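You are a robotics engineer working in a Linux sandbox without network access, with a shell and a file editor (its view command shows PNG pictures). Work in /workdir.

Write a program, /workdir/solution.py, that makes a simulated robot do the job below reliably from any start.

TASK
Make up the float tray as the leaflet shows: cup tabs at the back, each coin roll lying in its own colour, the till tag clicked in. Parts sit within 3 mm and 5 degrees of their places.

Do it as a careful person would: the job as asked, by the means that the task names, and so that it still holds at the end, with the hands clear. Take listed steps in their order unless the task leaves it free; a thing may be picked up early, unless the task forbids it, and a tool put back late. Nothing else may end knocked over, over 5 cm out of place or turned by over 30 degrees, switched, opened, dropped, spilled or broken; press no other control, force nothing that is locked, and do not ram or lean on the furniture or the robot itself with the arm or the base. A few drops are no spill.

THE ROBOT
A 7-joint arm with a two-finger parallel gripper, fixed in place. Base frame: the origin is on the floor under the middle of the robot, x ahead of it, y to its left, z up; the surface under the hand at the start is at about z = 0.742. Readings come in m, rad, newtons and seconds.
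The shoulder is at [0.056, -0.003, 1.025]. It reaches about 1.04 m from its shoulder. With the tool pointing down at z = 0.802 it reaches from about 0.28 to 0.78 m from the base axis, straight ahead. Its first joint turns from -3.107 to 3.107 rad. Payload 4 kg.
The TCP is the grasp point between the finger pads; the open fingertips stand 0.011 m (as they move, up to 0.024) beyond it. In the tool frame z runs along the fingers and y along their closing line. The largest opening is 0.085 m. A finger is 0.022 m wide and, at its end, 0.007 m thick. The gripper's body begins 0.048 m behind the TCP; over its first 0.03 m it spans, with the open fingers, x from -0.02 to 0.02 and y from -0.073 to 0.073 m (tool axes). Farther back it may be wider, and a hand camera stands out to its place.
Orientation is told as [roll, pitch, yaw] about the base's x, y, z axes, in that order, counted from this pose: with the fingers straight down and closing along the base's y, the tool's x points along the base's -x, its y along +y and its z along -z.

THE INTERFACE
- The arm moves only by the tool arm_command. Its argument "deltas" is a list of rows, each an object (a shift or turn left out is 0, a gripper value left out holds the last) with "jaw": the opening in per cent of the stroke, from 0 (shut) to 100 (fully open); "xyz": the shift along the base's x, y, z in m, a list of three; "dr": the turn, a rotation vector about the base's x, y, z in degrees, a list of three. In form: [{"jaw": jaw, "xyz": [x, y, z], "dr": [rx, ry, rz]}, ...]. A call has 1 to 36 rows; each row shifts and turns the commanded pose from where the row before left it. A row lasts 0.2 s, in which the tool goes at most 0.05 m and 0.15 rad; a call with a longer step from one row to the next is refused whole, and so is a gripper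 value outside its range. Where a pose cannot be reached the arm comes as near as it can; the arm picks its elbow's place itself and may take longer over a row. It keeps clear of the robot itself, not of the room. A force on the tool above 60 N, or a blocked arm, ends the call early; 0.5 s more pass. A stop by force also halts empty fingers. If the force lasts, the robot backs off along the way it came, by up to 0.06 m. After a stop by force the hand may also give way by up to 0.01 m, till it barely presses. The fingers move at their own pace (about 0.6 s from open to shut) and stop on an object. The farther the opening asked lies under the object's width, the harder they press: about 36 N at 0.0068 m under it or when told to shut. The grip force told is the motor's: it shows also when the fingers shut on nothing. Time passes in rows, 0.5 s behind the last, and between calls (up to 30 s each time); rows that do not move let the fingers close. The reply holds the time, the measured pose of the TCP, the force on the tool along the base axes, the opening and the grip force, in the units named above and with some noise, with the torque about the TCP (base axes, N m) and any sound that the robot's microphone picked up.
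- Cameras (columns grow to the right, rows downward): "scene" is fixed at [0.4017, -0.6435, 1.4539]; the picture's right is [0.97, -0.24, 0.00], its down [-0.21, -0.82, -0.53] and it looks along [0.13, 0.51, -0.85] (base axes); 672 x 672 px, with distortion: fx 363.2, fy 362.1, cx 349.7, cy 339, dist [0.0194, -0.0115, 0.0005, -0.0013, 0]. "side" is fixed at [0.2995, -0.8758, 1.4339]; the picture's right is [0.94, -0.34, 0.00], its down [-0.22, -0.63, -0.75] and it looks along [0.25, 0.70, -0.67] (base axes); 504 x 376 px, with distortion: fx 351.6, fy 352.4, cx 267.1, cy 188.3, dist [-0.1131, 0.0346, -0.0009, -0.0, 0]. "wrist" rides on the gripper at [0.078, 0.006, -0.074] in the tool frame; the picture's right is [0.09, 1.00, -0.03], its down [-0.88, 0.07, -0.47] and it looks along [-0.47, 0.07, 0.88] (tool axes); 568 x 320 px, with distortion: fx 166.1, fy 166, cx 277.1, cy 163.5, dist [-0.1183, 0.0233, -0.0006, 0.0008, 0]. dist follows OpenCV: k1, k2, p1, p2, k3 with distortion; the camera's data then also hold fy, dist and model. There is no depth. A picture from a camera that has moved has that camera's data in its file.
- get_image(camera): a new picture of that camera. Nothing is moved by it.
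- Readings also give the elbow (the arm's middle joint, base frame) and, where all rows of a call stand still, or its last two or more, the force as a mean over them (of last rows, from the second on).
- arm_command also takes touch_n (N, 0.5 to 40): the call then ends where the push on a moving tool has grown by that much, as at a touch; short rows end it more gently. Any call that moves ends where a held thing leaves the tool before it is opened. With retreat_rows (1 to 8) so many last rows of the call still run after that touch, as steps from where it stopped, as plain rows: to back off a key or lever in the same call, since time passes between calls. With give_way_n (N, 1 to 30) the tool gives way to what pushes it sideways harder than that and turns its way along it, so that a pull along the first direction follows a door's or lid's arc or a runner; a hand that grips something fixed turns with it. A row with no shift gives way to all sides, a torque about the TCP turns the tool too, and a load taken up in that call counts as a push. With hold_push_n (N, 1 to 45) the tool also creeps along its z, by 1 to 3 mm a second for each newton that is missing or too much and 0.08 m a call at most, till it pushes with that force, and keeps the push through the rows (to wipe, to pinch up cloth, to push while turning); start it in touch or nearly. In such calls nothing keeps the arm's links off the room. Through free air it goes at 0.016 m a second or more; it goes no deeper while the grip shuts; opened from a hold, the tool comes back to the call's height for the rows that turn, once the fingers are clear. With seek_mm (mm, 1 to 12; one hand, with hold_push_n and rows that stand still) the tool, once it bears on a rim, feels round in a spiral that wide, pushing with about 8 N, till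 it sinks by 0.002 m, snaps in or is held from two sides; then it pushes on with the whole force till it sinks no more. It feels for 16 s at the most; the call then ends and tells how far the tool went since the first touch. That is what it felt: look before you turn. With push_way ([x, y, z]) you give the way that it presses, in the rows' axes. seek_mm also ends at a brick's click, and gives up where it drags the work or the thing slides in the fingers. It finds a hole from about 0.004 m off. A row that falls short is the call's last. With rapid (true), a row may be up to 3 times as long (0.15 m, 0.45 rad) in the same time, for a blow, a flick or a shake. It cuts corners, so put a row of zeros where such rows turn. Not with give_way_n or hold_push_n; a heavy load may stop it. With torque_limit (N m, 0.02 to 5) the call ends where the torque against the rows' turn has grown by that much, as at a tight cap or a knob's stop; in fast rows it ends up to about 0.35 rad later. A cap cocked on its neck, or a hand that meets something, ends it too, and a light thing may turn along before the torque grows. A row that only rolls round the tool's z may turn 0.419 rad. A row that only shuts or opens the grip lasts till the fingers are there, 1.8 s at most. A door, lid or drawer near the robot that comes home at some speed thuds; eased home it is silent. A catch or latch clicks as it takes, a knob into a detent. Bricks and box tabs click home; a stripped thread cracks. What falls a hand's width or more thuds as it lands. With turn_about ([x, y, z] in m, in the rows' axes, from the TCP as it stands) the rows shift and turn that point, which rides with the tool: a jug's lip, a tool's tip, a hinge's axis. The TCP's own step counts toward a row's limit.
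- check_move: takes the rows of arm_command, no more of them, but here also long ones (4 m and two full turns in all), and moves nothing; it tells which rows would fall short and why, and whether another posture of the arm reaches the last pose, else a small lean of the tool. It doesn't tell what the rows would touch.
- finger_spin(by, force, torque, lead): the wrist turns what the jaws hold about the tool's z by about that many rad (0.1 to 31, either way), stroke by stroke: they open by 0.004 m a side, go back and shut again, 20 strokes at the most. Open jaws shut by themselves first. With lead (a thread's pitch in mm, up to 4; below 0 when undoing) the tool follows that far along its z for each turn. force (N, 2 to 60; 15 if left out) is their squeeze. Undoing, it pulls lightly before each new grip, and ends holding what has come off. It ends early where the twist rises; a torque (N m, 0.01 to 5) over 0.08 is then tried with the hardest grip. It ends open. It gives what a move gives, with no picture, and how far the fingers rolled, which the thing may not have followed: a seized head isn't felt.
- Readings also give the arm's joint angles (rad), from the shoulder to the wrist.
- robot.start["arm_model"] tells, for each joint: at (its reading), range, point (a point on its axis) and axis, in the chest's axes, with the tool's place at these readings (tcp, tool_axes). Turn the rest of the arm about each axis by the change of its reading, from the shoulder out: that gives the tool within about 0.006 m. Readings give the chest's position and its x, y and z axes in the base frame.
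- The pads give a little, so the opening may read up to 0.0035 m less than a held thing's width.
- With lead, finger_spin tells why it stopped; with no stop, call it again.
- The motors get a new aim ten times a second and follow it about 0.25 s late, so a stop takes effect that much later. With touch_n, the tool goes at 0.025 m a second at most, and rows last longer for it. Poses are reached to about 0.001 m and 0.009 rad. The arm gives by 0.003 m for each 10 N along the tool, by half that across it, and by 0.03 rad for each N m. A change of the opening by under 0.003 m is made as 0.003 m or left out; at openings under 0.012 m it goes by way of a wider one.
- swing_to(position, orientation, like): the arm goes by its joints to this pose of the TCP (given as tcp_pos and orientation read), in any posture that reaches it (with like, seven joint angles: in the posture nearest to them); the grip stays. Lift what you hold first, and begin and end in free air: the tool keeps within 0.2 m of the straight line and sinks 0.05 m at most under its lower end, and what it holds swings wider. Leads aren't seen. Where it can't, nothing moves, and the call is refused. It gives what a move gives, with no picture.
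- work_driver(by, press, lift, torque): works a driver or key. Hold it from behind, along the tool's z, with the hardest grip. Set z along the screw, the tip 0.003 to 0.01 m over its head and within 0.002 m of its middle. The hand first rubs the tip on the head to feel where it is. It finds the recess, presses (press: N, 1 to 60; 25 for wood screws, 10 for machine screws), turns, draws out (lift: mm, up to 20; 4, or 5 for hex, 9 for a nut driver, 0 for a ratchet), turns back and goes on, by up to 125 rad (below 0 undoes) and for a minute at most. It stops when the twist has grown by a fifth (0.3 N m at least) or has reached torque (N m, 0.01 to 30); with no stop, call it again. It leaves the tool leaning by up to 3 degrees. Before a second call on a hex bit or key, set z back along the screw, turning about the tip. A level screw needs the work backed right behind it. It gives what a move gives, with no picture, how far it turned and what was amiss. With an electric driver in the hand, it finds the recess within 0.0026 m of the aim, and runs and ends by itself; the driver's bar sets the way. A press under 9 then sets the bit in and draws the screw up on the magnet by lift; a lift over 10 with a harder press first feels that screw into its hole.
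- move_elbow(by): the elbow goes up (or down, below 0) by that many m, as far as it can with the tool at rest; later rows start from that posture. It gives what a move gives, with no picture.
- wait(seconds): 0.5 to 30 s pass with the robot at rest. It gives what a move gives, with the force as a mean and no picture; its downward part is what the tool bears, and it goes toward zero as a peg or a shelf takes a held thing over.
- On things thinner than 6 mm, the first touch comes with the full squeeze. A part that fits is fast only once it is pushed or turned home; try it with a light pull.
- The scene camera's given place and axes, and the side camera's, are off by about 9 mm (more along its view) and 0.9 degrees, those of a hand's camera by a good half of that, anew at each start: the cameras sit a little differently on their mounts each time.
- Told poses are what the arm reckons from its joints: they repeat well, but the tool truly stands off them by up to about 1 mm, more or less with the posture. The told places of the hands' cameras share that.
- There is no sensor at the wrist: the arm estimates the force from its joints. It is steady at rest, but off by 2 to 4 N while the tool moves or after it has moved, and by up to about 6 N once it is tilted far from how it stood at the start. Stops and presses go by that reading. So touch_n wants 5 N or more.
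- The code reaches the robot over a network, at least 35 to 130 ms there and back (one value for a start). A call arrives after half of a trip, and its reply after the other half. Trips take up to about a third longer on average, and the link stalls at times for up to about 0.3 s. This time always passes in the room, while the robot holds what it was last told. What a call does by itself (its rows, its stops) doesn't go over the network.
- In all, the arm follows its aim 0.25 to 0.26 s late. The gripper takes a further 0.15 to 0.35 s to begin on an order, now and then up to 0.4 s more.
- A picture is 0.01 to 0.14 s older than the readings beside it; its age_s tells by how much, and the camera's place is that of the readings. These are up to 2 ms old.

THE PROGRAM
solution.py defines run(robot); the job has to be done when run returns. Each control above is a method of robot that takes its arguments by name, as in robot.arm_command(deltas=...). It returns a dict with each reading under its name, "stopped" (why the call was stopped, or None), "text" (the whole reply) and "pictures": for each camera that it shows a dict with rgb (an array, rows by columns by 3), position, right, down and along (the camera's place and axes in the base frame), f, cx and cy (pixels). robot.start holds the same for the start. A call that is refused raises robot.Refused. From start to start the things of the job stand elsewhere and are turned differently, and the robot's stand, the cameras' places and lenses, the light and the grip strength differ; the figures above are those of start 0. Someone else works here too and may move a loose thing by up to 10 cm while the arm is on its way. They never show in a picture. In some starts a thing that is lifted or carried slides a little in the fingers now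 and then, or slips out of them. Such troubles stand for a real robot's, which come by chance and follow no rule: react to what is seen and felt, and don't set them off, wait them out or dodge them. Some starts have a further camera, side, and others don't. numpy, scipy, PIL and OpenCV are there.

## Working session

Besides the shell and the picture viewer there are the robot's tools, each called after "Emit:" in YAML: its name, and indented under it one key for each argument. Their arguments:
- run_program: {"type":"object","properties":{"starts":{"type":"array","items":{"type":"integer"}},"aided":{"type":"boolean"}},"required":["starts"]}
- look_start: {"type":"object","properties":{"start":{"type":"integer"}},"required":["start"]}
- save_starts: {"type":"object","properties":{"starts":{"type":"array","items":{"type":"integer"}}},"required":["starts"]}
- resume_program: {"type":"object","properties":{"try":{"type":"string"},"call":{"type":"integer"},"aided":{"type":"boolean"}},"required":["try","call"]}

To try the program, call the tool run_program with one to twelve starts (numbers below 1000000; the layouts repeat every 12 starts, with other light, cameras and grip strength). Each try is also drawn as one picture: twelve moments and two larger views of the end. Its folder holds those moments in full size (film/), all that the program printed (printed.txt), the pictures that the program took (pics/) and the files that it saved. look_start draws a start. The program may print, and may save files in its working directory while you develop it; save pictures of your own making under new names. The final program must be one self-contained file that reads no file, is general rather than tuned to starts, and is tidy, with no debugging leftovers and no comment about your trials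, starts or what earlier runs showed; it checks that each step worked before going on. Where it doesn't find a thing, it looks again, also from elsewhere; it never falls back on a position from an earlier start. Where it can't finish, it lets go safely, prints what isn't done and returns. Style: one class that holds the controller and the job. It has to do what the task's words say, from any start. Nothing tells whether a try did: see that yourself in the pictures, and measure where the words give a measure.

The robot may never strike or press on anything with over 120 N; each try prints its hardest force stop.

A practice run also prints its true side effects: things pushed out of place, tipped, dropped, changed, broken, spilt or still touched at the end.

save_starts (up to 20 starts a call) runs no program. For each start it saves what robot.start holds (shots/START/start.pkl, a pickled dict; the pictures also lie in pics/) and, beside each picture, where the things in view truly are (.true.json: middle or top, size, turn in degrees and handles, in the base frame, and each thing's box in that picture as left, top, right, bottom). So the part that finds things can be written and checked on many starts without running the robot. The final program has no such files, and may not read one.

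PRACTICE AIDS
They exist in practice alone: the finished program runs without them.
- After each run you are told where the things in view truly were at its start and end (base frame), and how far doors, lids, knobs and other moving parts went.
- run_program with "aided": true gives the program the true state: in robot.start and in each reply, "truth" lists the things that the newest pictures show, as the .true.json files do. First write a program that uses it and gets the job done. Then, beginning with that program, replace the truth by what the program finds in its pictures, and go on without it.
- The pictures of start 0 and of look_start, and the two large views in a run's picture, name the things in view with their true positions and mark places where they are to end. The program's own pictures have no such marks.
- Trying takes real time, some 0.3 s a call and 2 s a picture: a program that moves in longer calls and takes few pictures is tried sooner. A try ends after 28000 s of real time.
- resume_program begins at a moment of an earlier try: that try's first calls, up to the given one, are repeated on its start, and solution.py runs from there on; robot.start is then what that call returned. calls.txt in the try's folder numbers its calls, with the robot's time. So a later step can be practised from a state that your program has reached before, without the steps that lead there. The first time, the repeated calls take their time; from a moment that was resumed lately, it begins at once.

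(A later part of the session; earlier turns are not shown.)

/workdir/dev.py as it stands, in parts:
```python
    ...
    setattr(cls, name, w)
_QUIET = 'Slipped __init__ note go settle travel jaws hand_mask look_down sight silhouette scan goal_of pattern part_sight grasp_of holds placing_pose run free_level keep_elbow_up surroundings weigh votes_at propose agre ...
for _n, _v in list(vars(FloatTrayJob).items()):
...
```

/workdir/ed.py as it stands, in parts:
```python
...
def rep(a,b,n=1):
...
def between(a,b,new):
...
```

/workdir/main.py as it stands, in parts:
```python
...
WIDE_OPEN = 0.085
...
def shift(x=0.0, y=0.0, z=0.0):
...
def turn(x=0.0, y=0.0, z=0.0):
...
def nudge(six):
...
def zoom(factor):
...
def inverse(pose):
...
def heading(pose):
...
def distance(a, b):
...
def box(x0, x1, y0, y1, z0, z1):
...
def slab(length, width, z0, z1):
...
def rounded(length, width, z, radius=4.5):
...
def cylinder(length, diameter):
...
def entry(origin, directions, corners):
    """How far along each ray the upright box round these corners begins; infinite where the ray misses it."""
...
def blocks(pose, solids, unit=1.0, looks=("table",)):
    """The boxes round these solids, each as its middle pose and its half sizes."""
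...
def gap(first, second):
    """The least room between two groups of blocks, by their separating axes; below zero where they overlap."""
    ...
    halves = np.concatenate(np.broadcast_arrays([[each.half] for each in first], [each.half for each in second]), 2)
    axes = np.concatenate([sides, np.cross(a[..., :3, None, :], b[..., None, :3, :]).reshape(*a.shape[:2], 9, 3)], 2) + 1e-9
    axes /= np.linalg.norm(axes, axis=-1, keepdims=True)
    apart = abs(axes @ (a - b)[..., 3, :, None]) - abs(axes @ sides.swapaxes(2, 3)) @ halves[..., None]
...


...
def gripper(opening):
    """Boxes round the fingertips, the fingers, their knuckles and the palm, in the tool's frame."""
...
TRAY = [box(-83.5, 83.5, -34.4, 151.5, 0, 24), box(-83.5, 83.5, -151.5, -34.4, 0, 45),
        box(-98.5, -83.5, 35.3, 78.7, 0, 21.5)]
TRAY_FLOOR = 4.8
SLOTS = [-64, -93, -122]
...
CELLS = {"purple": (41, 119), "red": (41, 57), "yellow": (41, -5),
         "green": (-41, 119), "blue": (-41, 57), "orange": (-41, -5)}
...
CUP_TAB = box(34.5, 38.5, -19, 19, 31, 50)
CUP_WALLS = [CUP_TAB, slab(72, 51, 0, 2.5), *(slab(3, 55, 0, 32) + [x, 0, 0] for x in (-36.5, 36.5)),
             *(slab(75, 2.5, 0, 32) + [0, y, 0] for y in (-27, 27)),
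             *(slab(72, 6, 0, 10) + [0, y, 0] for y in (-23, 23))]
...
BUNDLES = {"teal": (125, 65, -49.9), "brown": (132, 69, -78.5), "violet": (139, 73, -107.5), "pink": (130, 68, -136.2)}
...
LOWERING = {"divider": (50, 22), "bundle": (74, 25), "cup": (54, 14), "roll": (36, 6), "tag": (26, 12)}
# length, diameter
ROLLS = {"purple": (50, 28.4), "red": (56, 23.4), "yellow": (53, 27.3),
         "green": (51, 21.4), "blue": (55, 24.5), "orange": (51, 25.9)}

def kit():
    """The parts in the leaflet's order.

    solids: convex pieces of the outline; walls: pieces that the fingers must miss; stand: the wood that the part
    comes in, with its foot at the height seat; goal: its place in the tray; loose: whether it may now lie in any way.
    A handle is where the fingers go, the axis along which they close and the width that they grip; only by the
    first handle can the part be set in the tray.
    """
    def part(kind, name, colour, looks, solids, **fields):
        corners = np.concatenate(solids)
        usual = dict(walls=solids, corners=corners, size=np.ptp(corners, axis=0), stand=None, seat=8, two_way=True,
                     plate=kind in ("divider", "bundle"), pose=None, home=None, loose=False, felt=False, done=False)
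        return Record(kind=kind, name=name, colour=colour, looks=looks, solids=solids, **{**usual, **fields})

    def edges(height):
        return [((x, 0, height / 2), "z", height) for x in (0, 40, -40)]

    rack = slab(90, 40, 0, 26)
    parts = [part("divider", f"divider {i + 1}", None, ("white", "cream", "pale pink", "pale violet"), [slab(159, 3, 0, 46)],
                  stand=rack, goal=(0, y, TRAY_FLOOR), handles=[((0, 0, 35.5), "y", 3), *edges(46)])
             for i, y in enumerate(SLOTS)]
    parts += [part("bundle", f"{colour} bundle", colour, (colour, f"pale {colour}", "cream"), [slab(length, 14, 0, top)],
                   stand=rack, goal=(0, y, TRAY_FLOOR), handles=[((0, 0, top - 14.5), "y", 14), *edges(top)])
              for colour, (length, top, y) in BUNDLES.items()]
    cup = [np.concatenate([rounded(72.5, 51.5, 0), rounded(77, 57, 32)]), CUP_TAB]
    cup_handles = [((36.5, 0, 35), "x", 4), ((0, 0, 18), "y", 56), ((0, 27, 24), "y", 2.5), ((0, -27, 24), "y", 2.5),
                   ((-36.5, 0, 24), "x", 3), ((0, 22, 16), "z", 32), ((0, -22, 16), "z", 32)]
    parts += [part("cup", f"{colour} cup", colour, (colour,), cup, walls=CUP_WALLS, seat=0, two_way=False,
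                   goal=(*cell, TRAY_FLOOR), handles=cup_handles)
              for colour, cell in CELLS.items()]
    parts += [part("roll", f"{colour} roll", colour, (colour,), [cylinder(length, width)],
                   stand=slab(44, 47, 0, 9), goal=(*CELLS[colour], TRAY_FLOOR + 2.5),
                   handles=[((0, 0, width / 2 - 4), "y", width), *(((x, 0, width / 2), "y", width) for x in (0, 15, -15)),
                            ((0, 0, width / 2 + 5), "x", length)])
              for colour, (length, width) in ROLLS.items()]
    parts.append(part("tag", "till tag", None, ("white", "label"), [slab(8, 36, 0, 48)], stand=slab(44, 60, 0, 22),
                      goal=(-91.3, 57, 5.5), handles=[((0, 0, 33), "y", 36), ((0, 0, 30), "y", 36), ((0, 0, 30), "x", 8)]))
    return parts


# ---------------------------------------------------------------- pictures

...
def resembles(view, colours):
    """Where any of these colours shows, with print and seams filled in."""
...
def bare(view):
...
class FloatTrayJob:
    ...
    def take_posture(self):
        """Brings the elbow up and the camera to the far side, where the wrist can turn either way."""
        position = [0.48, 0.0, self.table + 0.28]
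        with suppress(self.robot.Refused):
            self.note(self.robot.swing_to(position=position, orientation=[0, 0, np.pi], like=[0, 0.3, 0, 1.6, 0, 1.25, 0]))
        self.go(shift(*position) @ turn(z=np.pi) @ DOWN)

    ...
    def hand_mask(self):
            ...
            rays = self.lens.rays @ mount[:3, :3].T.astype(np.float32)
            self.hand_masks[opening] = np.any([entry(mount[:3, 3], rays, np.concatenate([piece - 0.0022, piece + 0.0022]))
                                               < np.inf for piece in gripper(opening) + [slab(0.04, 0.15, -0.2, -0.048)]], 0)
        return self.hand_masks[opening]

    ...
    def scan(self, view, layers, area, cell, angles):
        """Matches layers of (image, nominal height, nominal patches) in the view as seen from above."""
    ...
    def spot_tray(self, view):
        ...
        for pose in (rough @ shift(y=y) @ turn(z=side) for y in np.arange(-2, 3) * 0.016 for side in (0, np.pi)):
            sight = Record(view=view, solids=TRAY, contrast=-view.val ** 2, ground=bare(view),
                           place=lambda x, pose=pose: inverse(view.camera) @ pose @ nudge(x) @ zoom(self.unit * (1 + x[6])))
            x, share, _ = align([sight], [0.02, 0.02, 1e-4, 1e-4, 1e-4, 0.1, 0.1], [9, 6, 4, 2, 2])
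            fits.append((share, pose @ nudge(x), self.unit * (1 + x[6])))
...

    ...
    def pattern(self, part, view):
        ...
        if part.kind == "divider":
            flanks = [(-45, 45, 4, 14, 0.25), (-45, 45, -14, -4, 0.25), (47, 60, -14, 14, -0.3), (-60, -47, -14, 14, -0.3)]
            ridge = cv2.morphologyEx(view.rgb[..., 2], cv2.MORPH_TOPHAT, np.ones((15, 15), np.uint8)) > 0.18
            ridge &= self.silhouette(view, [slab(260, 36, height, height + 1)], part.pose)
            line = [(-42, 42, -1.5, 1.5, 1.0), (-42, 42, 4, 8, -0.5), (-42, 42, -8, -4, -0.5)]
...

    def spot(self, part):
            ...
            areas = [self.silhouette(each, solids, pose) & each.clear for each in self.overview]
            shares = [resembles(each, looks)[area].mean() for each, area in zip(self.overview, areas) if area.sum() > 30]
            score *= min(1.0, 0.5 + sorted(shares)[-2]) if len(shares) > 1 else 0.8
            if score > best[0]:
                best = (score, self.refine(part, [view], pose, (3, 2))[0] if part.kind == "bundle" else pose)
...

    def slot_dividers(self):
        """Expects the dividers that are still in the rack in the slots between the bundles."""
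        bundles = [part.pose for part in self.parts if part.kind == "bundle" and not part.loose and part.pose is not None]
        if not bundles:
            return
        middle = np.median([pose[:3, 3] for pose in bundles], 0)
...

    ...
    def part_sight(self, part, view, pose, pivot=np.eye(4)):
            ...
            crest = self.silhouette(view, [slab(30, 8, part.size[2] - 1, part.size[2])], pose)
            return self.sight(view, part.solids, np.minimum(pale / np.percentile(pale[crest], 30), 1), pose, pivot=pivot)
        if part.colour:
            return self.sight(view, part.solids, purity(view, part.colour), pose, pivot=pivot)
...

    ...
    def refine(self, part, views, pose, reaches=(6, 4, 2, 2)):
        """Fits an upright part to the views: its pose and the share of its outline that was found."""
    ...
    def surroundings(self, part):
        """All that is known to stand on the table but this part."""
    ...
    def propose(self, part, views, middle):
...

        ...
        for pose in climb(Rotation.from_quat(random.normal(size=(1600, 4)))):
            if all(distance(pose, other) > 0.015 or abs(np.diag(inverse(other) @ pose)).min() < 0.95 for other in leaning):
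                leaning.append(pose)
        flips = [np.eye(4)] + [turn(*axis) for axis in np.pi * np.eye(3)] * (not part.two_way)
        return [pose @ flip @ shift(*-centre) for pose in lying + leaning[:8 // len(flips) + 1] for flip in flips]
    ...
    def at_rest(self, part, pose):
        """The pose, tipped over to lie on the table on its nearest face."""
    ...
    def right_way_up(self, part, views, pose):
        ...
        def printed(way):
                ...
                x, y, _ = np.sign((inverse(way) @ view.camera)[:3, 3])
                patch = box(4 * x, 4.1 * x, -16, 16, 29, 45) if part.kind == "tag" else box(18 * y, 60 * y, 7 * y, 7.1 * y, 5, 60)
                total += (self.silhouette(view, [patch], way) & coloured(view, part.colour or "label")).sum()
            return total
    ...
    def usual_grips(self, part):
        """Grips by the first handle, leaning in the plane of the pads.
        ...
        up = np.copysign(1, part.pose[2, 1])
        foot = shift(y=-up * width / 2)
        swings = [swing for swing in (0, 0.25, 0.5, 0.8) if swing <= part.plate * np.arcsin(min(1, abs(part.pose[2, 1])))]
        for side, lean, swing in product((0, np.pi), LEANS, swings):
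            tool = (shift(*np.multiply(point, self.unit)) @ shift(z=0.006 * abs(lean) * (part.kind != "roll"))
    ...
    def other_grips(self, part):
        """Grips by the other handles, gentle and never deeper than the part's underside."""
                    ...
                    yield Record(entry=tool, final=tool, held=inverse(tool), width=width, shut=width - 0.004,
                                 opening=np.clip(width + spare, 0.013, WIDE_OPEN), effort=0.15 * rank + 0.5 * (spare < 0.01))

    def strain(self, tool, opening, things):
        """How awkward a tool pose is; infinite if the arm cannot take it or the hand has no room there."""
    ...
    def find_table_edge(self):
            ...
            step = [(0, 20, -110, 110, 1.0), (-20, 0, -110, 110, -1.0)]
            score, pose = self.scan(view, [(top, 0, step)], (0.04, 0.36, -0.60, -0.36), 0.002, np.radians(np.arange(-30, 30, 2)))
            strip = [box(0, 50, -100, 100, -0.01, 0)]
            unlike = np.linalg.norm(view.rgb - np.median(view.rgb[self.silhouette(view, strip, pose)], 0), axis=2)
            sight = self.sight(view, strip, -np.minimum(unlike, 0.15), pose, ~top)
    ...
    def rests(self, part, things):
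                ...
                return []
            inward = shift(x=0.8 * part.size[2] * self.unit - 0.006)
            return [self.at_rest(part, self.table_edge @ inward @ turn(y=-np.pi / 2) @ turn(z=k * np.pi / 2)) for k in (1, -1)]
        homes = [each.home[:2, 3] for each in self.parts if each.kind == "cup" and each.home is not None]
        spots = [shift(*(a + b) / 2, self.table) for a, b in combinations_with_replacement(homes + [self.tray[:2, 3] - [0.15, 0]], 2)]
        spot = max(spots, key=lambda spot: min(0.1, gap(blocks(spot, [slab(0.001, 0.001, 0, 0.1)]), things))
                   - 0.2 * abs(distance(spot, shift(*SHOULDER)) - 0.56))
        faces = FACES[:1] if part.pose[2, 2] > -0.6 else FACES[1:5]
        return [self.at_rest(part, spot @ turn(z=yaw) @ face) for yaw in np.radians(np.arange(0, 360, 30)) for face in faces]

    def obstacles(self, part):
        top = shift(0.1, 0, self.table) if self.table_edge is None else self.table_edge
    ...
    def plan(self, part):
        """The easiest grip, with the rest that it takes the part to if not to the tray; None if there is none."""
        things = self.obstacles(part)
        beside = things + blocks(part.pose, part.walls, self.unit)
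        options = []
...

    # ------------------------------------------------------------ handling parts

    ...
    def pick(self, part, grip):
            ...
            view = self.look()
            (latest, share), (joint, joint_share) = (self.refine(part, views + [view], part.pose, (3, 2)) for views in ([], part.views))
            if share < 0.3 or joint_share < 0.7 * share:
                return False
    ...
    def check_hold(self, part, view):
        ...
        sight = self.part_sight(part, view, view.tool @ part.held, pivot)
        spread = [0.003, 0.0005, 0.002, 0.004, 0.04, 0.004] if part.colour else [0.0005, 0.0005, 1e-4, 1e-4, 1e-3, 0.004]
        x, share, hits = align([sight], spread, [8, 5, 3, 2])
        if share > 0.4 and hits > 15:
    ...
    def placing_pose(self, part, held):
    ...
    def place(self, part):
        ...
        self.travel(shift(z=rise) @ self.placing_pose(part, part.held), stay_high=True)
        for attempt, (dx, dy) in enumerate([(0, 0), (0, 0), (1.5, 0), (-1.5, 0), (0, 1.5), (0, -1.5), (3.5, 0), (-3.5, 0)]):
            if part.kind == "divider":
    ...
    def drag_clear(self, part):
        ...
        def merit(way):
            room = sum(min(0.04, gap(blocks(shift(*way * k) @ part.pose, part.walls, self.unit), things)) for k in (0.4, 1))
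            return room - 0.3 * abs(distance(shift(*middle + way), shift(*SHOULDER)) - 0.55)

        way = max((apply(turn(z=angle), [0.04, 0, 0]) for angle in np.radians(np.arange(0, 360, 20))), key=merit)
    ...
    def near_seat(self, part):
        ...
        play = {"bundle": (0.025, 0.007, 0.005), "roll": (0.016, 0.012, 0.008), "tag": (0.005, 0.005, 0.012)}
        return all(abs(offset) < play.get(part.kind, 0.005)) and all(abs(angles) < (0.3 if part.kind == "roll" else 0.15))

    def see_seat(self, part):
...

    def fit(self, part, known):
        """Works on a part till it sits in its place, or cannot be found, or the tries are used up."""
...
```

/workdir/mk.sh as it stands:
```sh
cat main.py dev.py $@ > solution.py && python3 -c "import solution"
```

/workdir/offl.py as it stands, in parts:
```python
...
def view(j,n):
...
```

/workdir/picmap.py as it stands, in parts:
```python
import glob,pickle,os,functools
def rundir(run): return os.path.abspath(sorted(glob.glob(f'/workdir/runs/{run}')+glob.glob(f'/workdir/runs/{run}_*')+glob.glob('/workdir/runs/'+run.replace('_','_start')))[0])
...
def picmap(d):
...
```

```bash
cd /workdir && python3 - <<'E'
from ed import *
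rep('''    axes = np.concatenate([sides, np.cross(a[..., :3, None, :], b[..., None, :3, :]).reshape(*a.shape[:2], 9, 3)], 2) + 1e-9
''','''    crossed = np.cross(a[..., :3, None, :], b[..., None, :3, :]).reshape(*a.shape[:2], 9, 3)
    axes = np.concatenate([sides, crossed], 2) + 1e-9
''')
between('''def kit():''','''# ---------------------------------------------------------------- pictures''','''def kit():
    """The parts in the leaflet's order.

    solids: convex pieces of the outline; walls: pieces that the fingers must miss; stand: the wood that the part
    comes in, with its foot at the height seat; home: its pose there; goal: its place in the tray; loose: whether it
    may now lie in any way; felt: whether it was felt or heard to go all the way down.
    A handle is where the fingers go, the axis along which they close and the width that they grip; only by the
    first handle can the part be set in the tray.
    """
    def part(kind, name, colour, looks, solids, **fields):
        corners = np.concatenate(solids)
        usual = dict(walls=solids, corners=corners, size=np.ptp(corners, axis=0), stand=None, seat=8, two_way=True,
                     plate=kind in ("divider", "bundle"), pose=None, home=None, loose=False, felt=False, done=False)
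        return Record(kind=kind, name=name, colour=colour, looks=looks, solids=solids, **{**usual, **fields})

    def edges(height):
        return [((x, 0, height / 2), "z", height) for x in (0, 40, -40)]

    def roll_handles(length, width):
        across = [((x, 0, width / 2 - low), "y", width) for x, low in ((0, 4), (0, 0), (15, 0), (-15, 0))]
        return across + [((0, 0, width / 2 + 5), "x", length)]

    rack, card = slab(90, 40, 0, 26), ("white", "cream", "pale pink", "pale violet")
    parts = [part("divider", f"divider {i + 1}", None, card, [slab(159, 3, 0, 46)], stand=rack,
                  goal=(0, y, TRAY_FLOOR), handles=[((0, 0, 35.5), "y", 3), *edges(46)])
             for i, y in enumerate(SLOTS)]
    parts += [part("bundle", f"{colour} bundle", colour, (colour, f"pale {colour}", "cream"),
                   [slab(length, 14, 0, top)], stand=rack, goal=(0, y, TRAY_FLOOR),
                   handles=[((0, 0, top - 14.5), "y", 14), *edges(top)])
              for colour, (length, top, y) in BUNDLES.items()]
    cup = [np.concatenate([rounded(72.5, 51.5, 0), rounded(77, 57, 32)]), CUP_TAB]
    cup_handles = [((36.5, 0, 35), "x", 4), ((0, 0, 18), "y", 56), ((0, 27, 24), "y", 2.5), ((0, -27, 24), "y", 2.5),
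                   ((-36.5, 0, 24), "x", 3), ((0, 22, 16), "z", 32), ((0, -22, 16), "z", 32)]
    parts += [part("cup", f"{colour} cup", colour, (colour,), cup, walls=CUP_WALLS, seat=0, two_way=False,
                   goal=(*cell, TRAY_FLOOR), handles=cup_handles)
              for colour, cell in CELLS.items()]
    parts += [part("roll", f"{colour} roll", colour, (colour,), [cylinder(*size)], stand=slab(44, 47, 0, 9),
                   goal=(*CELLS[colour], TRAY_FLOOR + 2.5), handles=roll_handles(*size))
              for colour, size in ROLLS.items()]
    tag_handles = [((0, 0, 33), "y", 36), ((0, 0, 30), "y", 36), ((0, 0, 30), "x", 8)]
    parts.append(part("tag", "till tag", None, ("white", "label"), [slab(8, 36, 0, 48)], stand=slab(44, 60, 0, 22),
                      goal=(-91.3, 57, 5.5), handles=tag_handles))
    return parts


''')
rep('''        position = [0.48, 0.0, self.table + 0.28]
''','''        position, joints = [0.48, 0.0, self.table + 0.28], [0, 0.3, 0, 1.6, 0, 1.25, 0]
''')
rep("like=[0, 0.3, 0, 1.6, 0, 1.25, 0]))","like=joints))")
rep('''            self.hand_masks[opening] = np.any([entry(mount[:3, 3], rays, np.concatenate([piece - 0.0022, piece + 0.0022]))
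                                               < np.inf for piece in gripper(opening) + [slab(0.04, 0.15, -0.2, -0.048)]], 0)
''','''            depths = [entry(mount[:3, 3], rays, np.concatenate([piece - 0.0022, piece + 0.0022]))
                      for piece in gripper(opening) + [slab(0.04, 0.15, -0.2, -0.048)]]
            self.hand_masks[opening] = np.min(depths, 0) < np.inf
''')
rep('''            sight = Record(view=view, solids=TRAY, contrast=-view.val ** 2, ground=bare(view),
                           place=lambda x, pose=pose: inverse(view.camera) @ pose @ nudge(x) @ zoom(self.unit * (1 + x[6])))
''','''            def place(x, pose=pose):
                return inverse(view.camera) @ pose @ nudge(x) @ zoom(self.unit * (1 + x[6]))
            sight = Record(view=view, solids=TRAY, contrast=-view.val ** 2, ground=bare(view), place=place)
''')
rep('''            flanks = [(-45, 45, 4, 14, 0.25), (-45, 45, -14, -4, 0.25), (47, 60, -14, 14, -0.3), (-60, -47, -14, 14, -0.3)]
''','''            flanks = [(-45, 45, 4, 14, 0.25), (-45, 45, -14, -4, 0.25),
                      (47, 60, -14, 14, -0.3), (-60, -47, -14, 14, -0.3)]
''')
rep('''            shares = [resembles(each, looks)[area].mean() for each, area in zip(self.overview, areas) if area.sum() > 30]
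''','''            shares = [resembles(each, looks)[area].mean() for each, area in zip(self.overview, areas)
                      if area.sum() > 30]
''')
rep('''        bundles = [part.pose for part in self.parts if part.kind == "bundle" and not part.loose and part.pose is not None]
''','''        bundles = [part.pose for part in self.parts
                   if part.kind == "bundle" and not part.loose and part.pose is not None]
''')
rep('''            return self.sight(view, part.solids, np.minimum(pale / np.percentile(pale[crest], 30), 1), pose, pivot=pivot)
''','''            contrast = np.minimum(pale / np.percentile(pale[crest], 30), 1)
            return self.sight(view, part.solids, contrast, pose, pivot=pivot)
''')
rep('''            if all(distance(pose, other) > 0.015 or abs(np.diag(inverse(other) @ pose)).min() < 0.95 for other in leaning):
''','''            if all(distance(pose, other) > 0.015 or abs(np.diag(inverse(other) @ pose)).min() < 0.95
                   for other in leaning):
''')
rep('''                patch = box(4 * x, 4.1 * x, -16, 16, 29, 45) if part.kind == "tag" else box(18 * y, 60 * y, 7 * y, 7.1 * y, 5, 60)
''','''                label, text = box(4 * x, 4.1 * x, -16, 16, 29, 45), box(18 * y, 60 * y, 7 * y, 7.1 * y, 5, 60)
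                patch = label if part.kind == "tag" else text
''')
rep('''        foot = shift(y=-up * width / 2)
        swings = [swing for swing in (0, 0.25, 0.5, 0.8) if swing <= part.plate * np.arcsin(min(1, abs(part.pose[2, 1])))]
''','''        foot, slant = shift(y=-up * width / 2), np.arcsin(min(1, abs(part.pose[2, 1])))
        swings = [swing for swing in (0, 0.25, 0.5, 0.8) if swing <= part.plate * slant]
''')
rep('''                                 opening=np.clip(width + spare, 0.013, WIDE_OPEN), effort=0.15 * rank + 0.5 * (spare < 0.01))
''','''                                 opening=np.clip(width + spare, 0.013, WIDE_OPEN),
                                 effort=0.15 * rank + 0.5 * (spare < 0.01))
''')
rep('''    def strain(self, tool, opening, things):''','''    @staticmethod
    def strain(tool, opening, things):''')
rep('''            score, pose = self.scan(view, [(top, 0, step)], (0.04, 0.36, -0.60, -0.36), 0.002, np.radians(np.arange(-30, 30, 2)))
''','''            score, pose = self.scan(view, [(top, 0, step)], (0.04, 0.36, -0.60, -0.36), 0.002,
                                    np.radians(np.arange(-30, 30, 2)))
''')
rep('''            inward = shift(x=0.8 * part.size[2] * self.unit - 0.006)
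            return [self.at_rest(part, self.table_edge @ inward @ turn(y=-np.pi / 2) @ turn(z=k * np.pi / 2)) for k in (1, -1)]
''','''            foot = self.table_edge @ shift(x=0.8 * part.size[2] * self.unit - 0.006)
            return [self.at_rest(part, foot @ turn(y=-np.pi / 2) @ turn(z=k * np.pi / 2)) for k in (1, -1)]
''')
rep('''        spots = [shift(*(a + b) / 2, self.table) for a, b in combinations_with_replacement(homes + [self.tray[:2, 3] - [0.15, 0]], 2)]
''','''        homes.append(self.tray[:2, 3] - [0.15, 0])
        spots = [shift(*(a + b) / 2, self.table) for a, b in combinations_with_replacement(homes, 2)]
''')
rep('''        return [self.at_rest(part, spot @ turn(z=yaw) @ face) for yaw in np.radians(np.arange(0, 360, 30)) for face in faces]
''','''        return [self.at_rest(part, spot @ turn(z=yaw) @ face)
                for yaw in np.radians(np.arange(0, 360, 30)) for face in faces]
''')
between('''    def obstacles(self, part):''','''    # ------------------------------------------------------------ handling parts''','''    def table_top(self):
        edge = shift(0.1, 0, self.table) if self.table_edge is None else self.table_edge
        return blocks(edge, [box(0, 1, -2, 2, -0.05, 0)])

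    def plan(self, part):
        """The easiest grip, with the rest that it takes the part to if not to the tray; None if there is none."""
        others, table = self.surroundings(part), self.table_top()
        things = others + table
        beside = things + blocks(part.pose, part.walls, self.unit)
        options = []
        for grip in self.usual_grips(part):
            effort = grip.effort + self.strain(part.pose @ grip.entry, grip.opening, beside if part.loose else table)
            if effort < min([np.inf] + [option[0] for option in options]):
                effort += self.strain(self.placing_pose(part, grip.held), grip.width, things if part.loose else table)
                options.append((effort, grip, None))
        if not any(option[0] < 1.6 + part.plate for option in options):
            grips = [(grip.effort + self.strain(part.pose @ grip.entry, grip.opening, beside), grip)
                     for grip in self.other_grips(part)]
            grips.sort(key=lambda each: each[0])
            for (effort, grip), rest in product(grips[:40], self.rests(part, others)):
                effort += 1.5 + self.strain(rest @ inverse(grip.held), grip.opening, things) + 0.1 * abs(heading(rest))
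                options.append((effort, grip, rest))
        effort, grip, rest = min(options, key=lambda option: option[0], default=(np.inf, None, None))
        return Record(**vars(grip), rest=rest) if effort < np.inf else None

''')
rep('''            (latest, share), (joint, joint_share) = (self.refine(part, views + [view], part.pose, (3, 2)) for views in ([], part.views))
''','''            _, share = self.refine(part, [view], part.pose, (3, 2))
            joint, joint_share = self.refine(part, part.views + [view], part.pose, (3, 2))
''')
rep('''        spread = [0.003, 0.0005, 0.002, 0.004, 0.04, 0.004] if part.colour else [0.0005, 0.0005, 1e-4, 1e-4, 1e-3, 0.004]
''','''        spread = [0.003, 5e-4, 0.002, 0.004, 0.04, 0.004] if part.colour else [5e-4, 5e-4, 1e-4, 1e-4, 1e-3, 0.004]
''')
rep('''enumerate([(0, 0), (0, 0), (1.5, 0), (-1.5, 0), (0, 1.5), (0, -1.5), (3.5, 0), (-3.5, 0)]):''','''enumerate(PROBES):''')
rep('''# length, diameter
''','''# sideways offsets at which a part is offered to its place, one after the other
PROBES = [(0, 0), (0, 0), (1.5, 0), (-1.5, 0), (0, 1.5), (0, -1.5), (3.5, 0), (-3.5, 0)]
# length, diameter
''')
rep('''            room = sum(min(0.04, gap(blocks(shift(*way * k) @ part.pose, part.walls, self.unit), things)) for k in (0.4, 1))
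''','''            room = sum(min(0.04, gap(blocks(shift(*way * k) @ part.pose, part.walls, self.unit), things))
                       for k in (0.4, 1))
''')
rep('''        return all(abs(offset) < play.get(part.kind, 0.005)) and all(abs(angles) < (0.3 if part.kind == "roll" else 0.15))
''','''        askew = 0.3 if part.kind == "roll" else 0.15
        return all(abs(offset) < play.get(part.kind, 0.005)) and all(abs(angles) < askew)
''')
between('''        things = self.obstacles(part)
        rests = [part.home''','''    def fit(self, part, known):''','''        if part.stand is not None and part.home is not None:
            rests = [part.home @ turn(z=side) for side in (0, np.pi)]
        else:
            rests = self.rests(part, self.surroundings(part))
        return min(rests, key=lambda rest: self.strain(rest @ inverse(part.held), part.grip.width, self.table_top()),
                   default=source)

''')
E
awk 'length>120{print FNR": "$0}' main.py; grep -n "obstacles" main.py; sed -i "s/strain obstacles/strain table_top top_of/" dev.py; cat ed.py replay.py; diff <(sed -n '/^def kit/,/^def distort/p' main.py) /dev/null | tail -8;  sed -n '/def way_back/,/def fit/p' main.py
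```

```text
s=open('main.py').read()
def rep(a,b,n=1):
    global s
    assert s.count(a)==n,(a,s.count(a))
    s=s.replace(a,b); open('main.py','w').write(s)
def between(a,b,new):
    global s
    i=s.index(a); j=s.index(b,i); s=s[:i]+new+s[j:]; open('main.py','w').write(s)
# replay.py run : feeds recorded replies to the current solution.py (writes rp/log.txt, rp/ov.pkl)
import sys,pickle,glob,cv2,os
from picmap import *
class Replay:
    class Refused(Exception): pass
    def __init__(s,run): s.d=rundir(run); s.R=pickle.load(open(s.d+'/rec.pkl','rb')); s.start=s.R[0][2]; s.i=0
    def __getattr__(s,name):
        def call(**kw):
            s.i+=1; n,k,rep=s.R[s.i]
            assert n==name,('diverged',s.i,n,name)
            for c,p in rep['pictures'].items(): p['rgb']=cv2.imread(picmap(s.d)[s.i])[...,::-1].copy()
            return rep
        return call
if __name__=='__main__':
    import solution
    r=Replay(sys.argv[1]); os.makedirs('rp',exist_ok=True); os.chdir('rp'); solution.run(r)
<     parts.append(part("tag", "till tag", None, ("white", "label"), [slab(8, 36, 0, 48)], stand=slab(44, 60, 0, 22),
<                       goal=(-91.3, 57, 5.5), handles=tag_handles))
<     return parts
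< 
< 
< # ---------------------------------------------------------------- pictures
< 
< def distort(lens, flat):
    def way_back(self, part, source):
        """Where a part that would not go in can be put down."""
        if part.stand is not None and part.home is not None:
            rests = [part.home @ turn(z=side) for side in (0, np.pi)]
        else:
            rests = self.rests(part, self.surroundings(part))
        return min(rests, key=lambda rest: self.strain(rest @ inverse(part.held), part.grip.width, self.table_top()),
                   default=source)

    def fit(self, part, known):
```

```bash
cd /workdir && sh mk.sh
```

```text
(no output)
```

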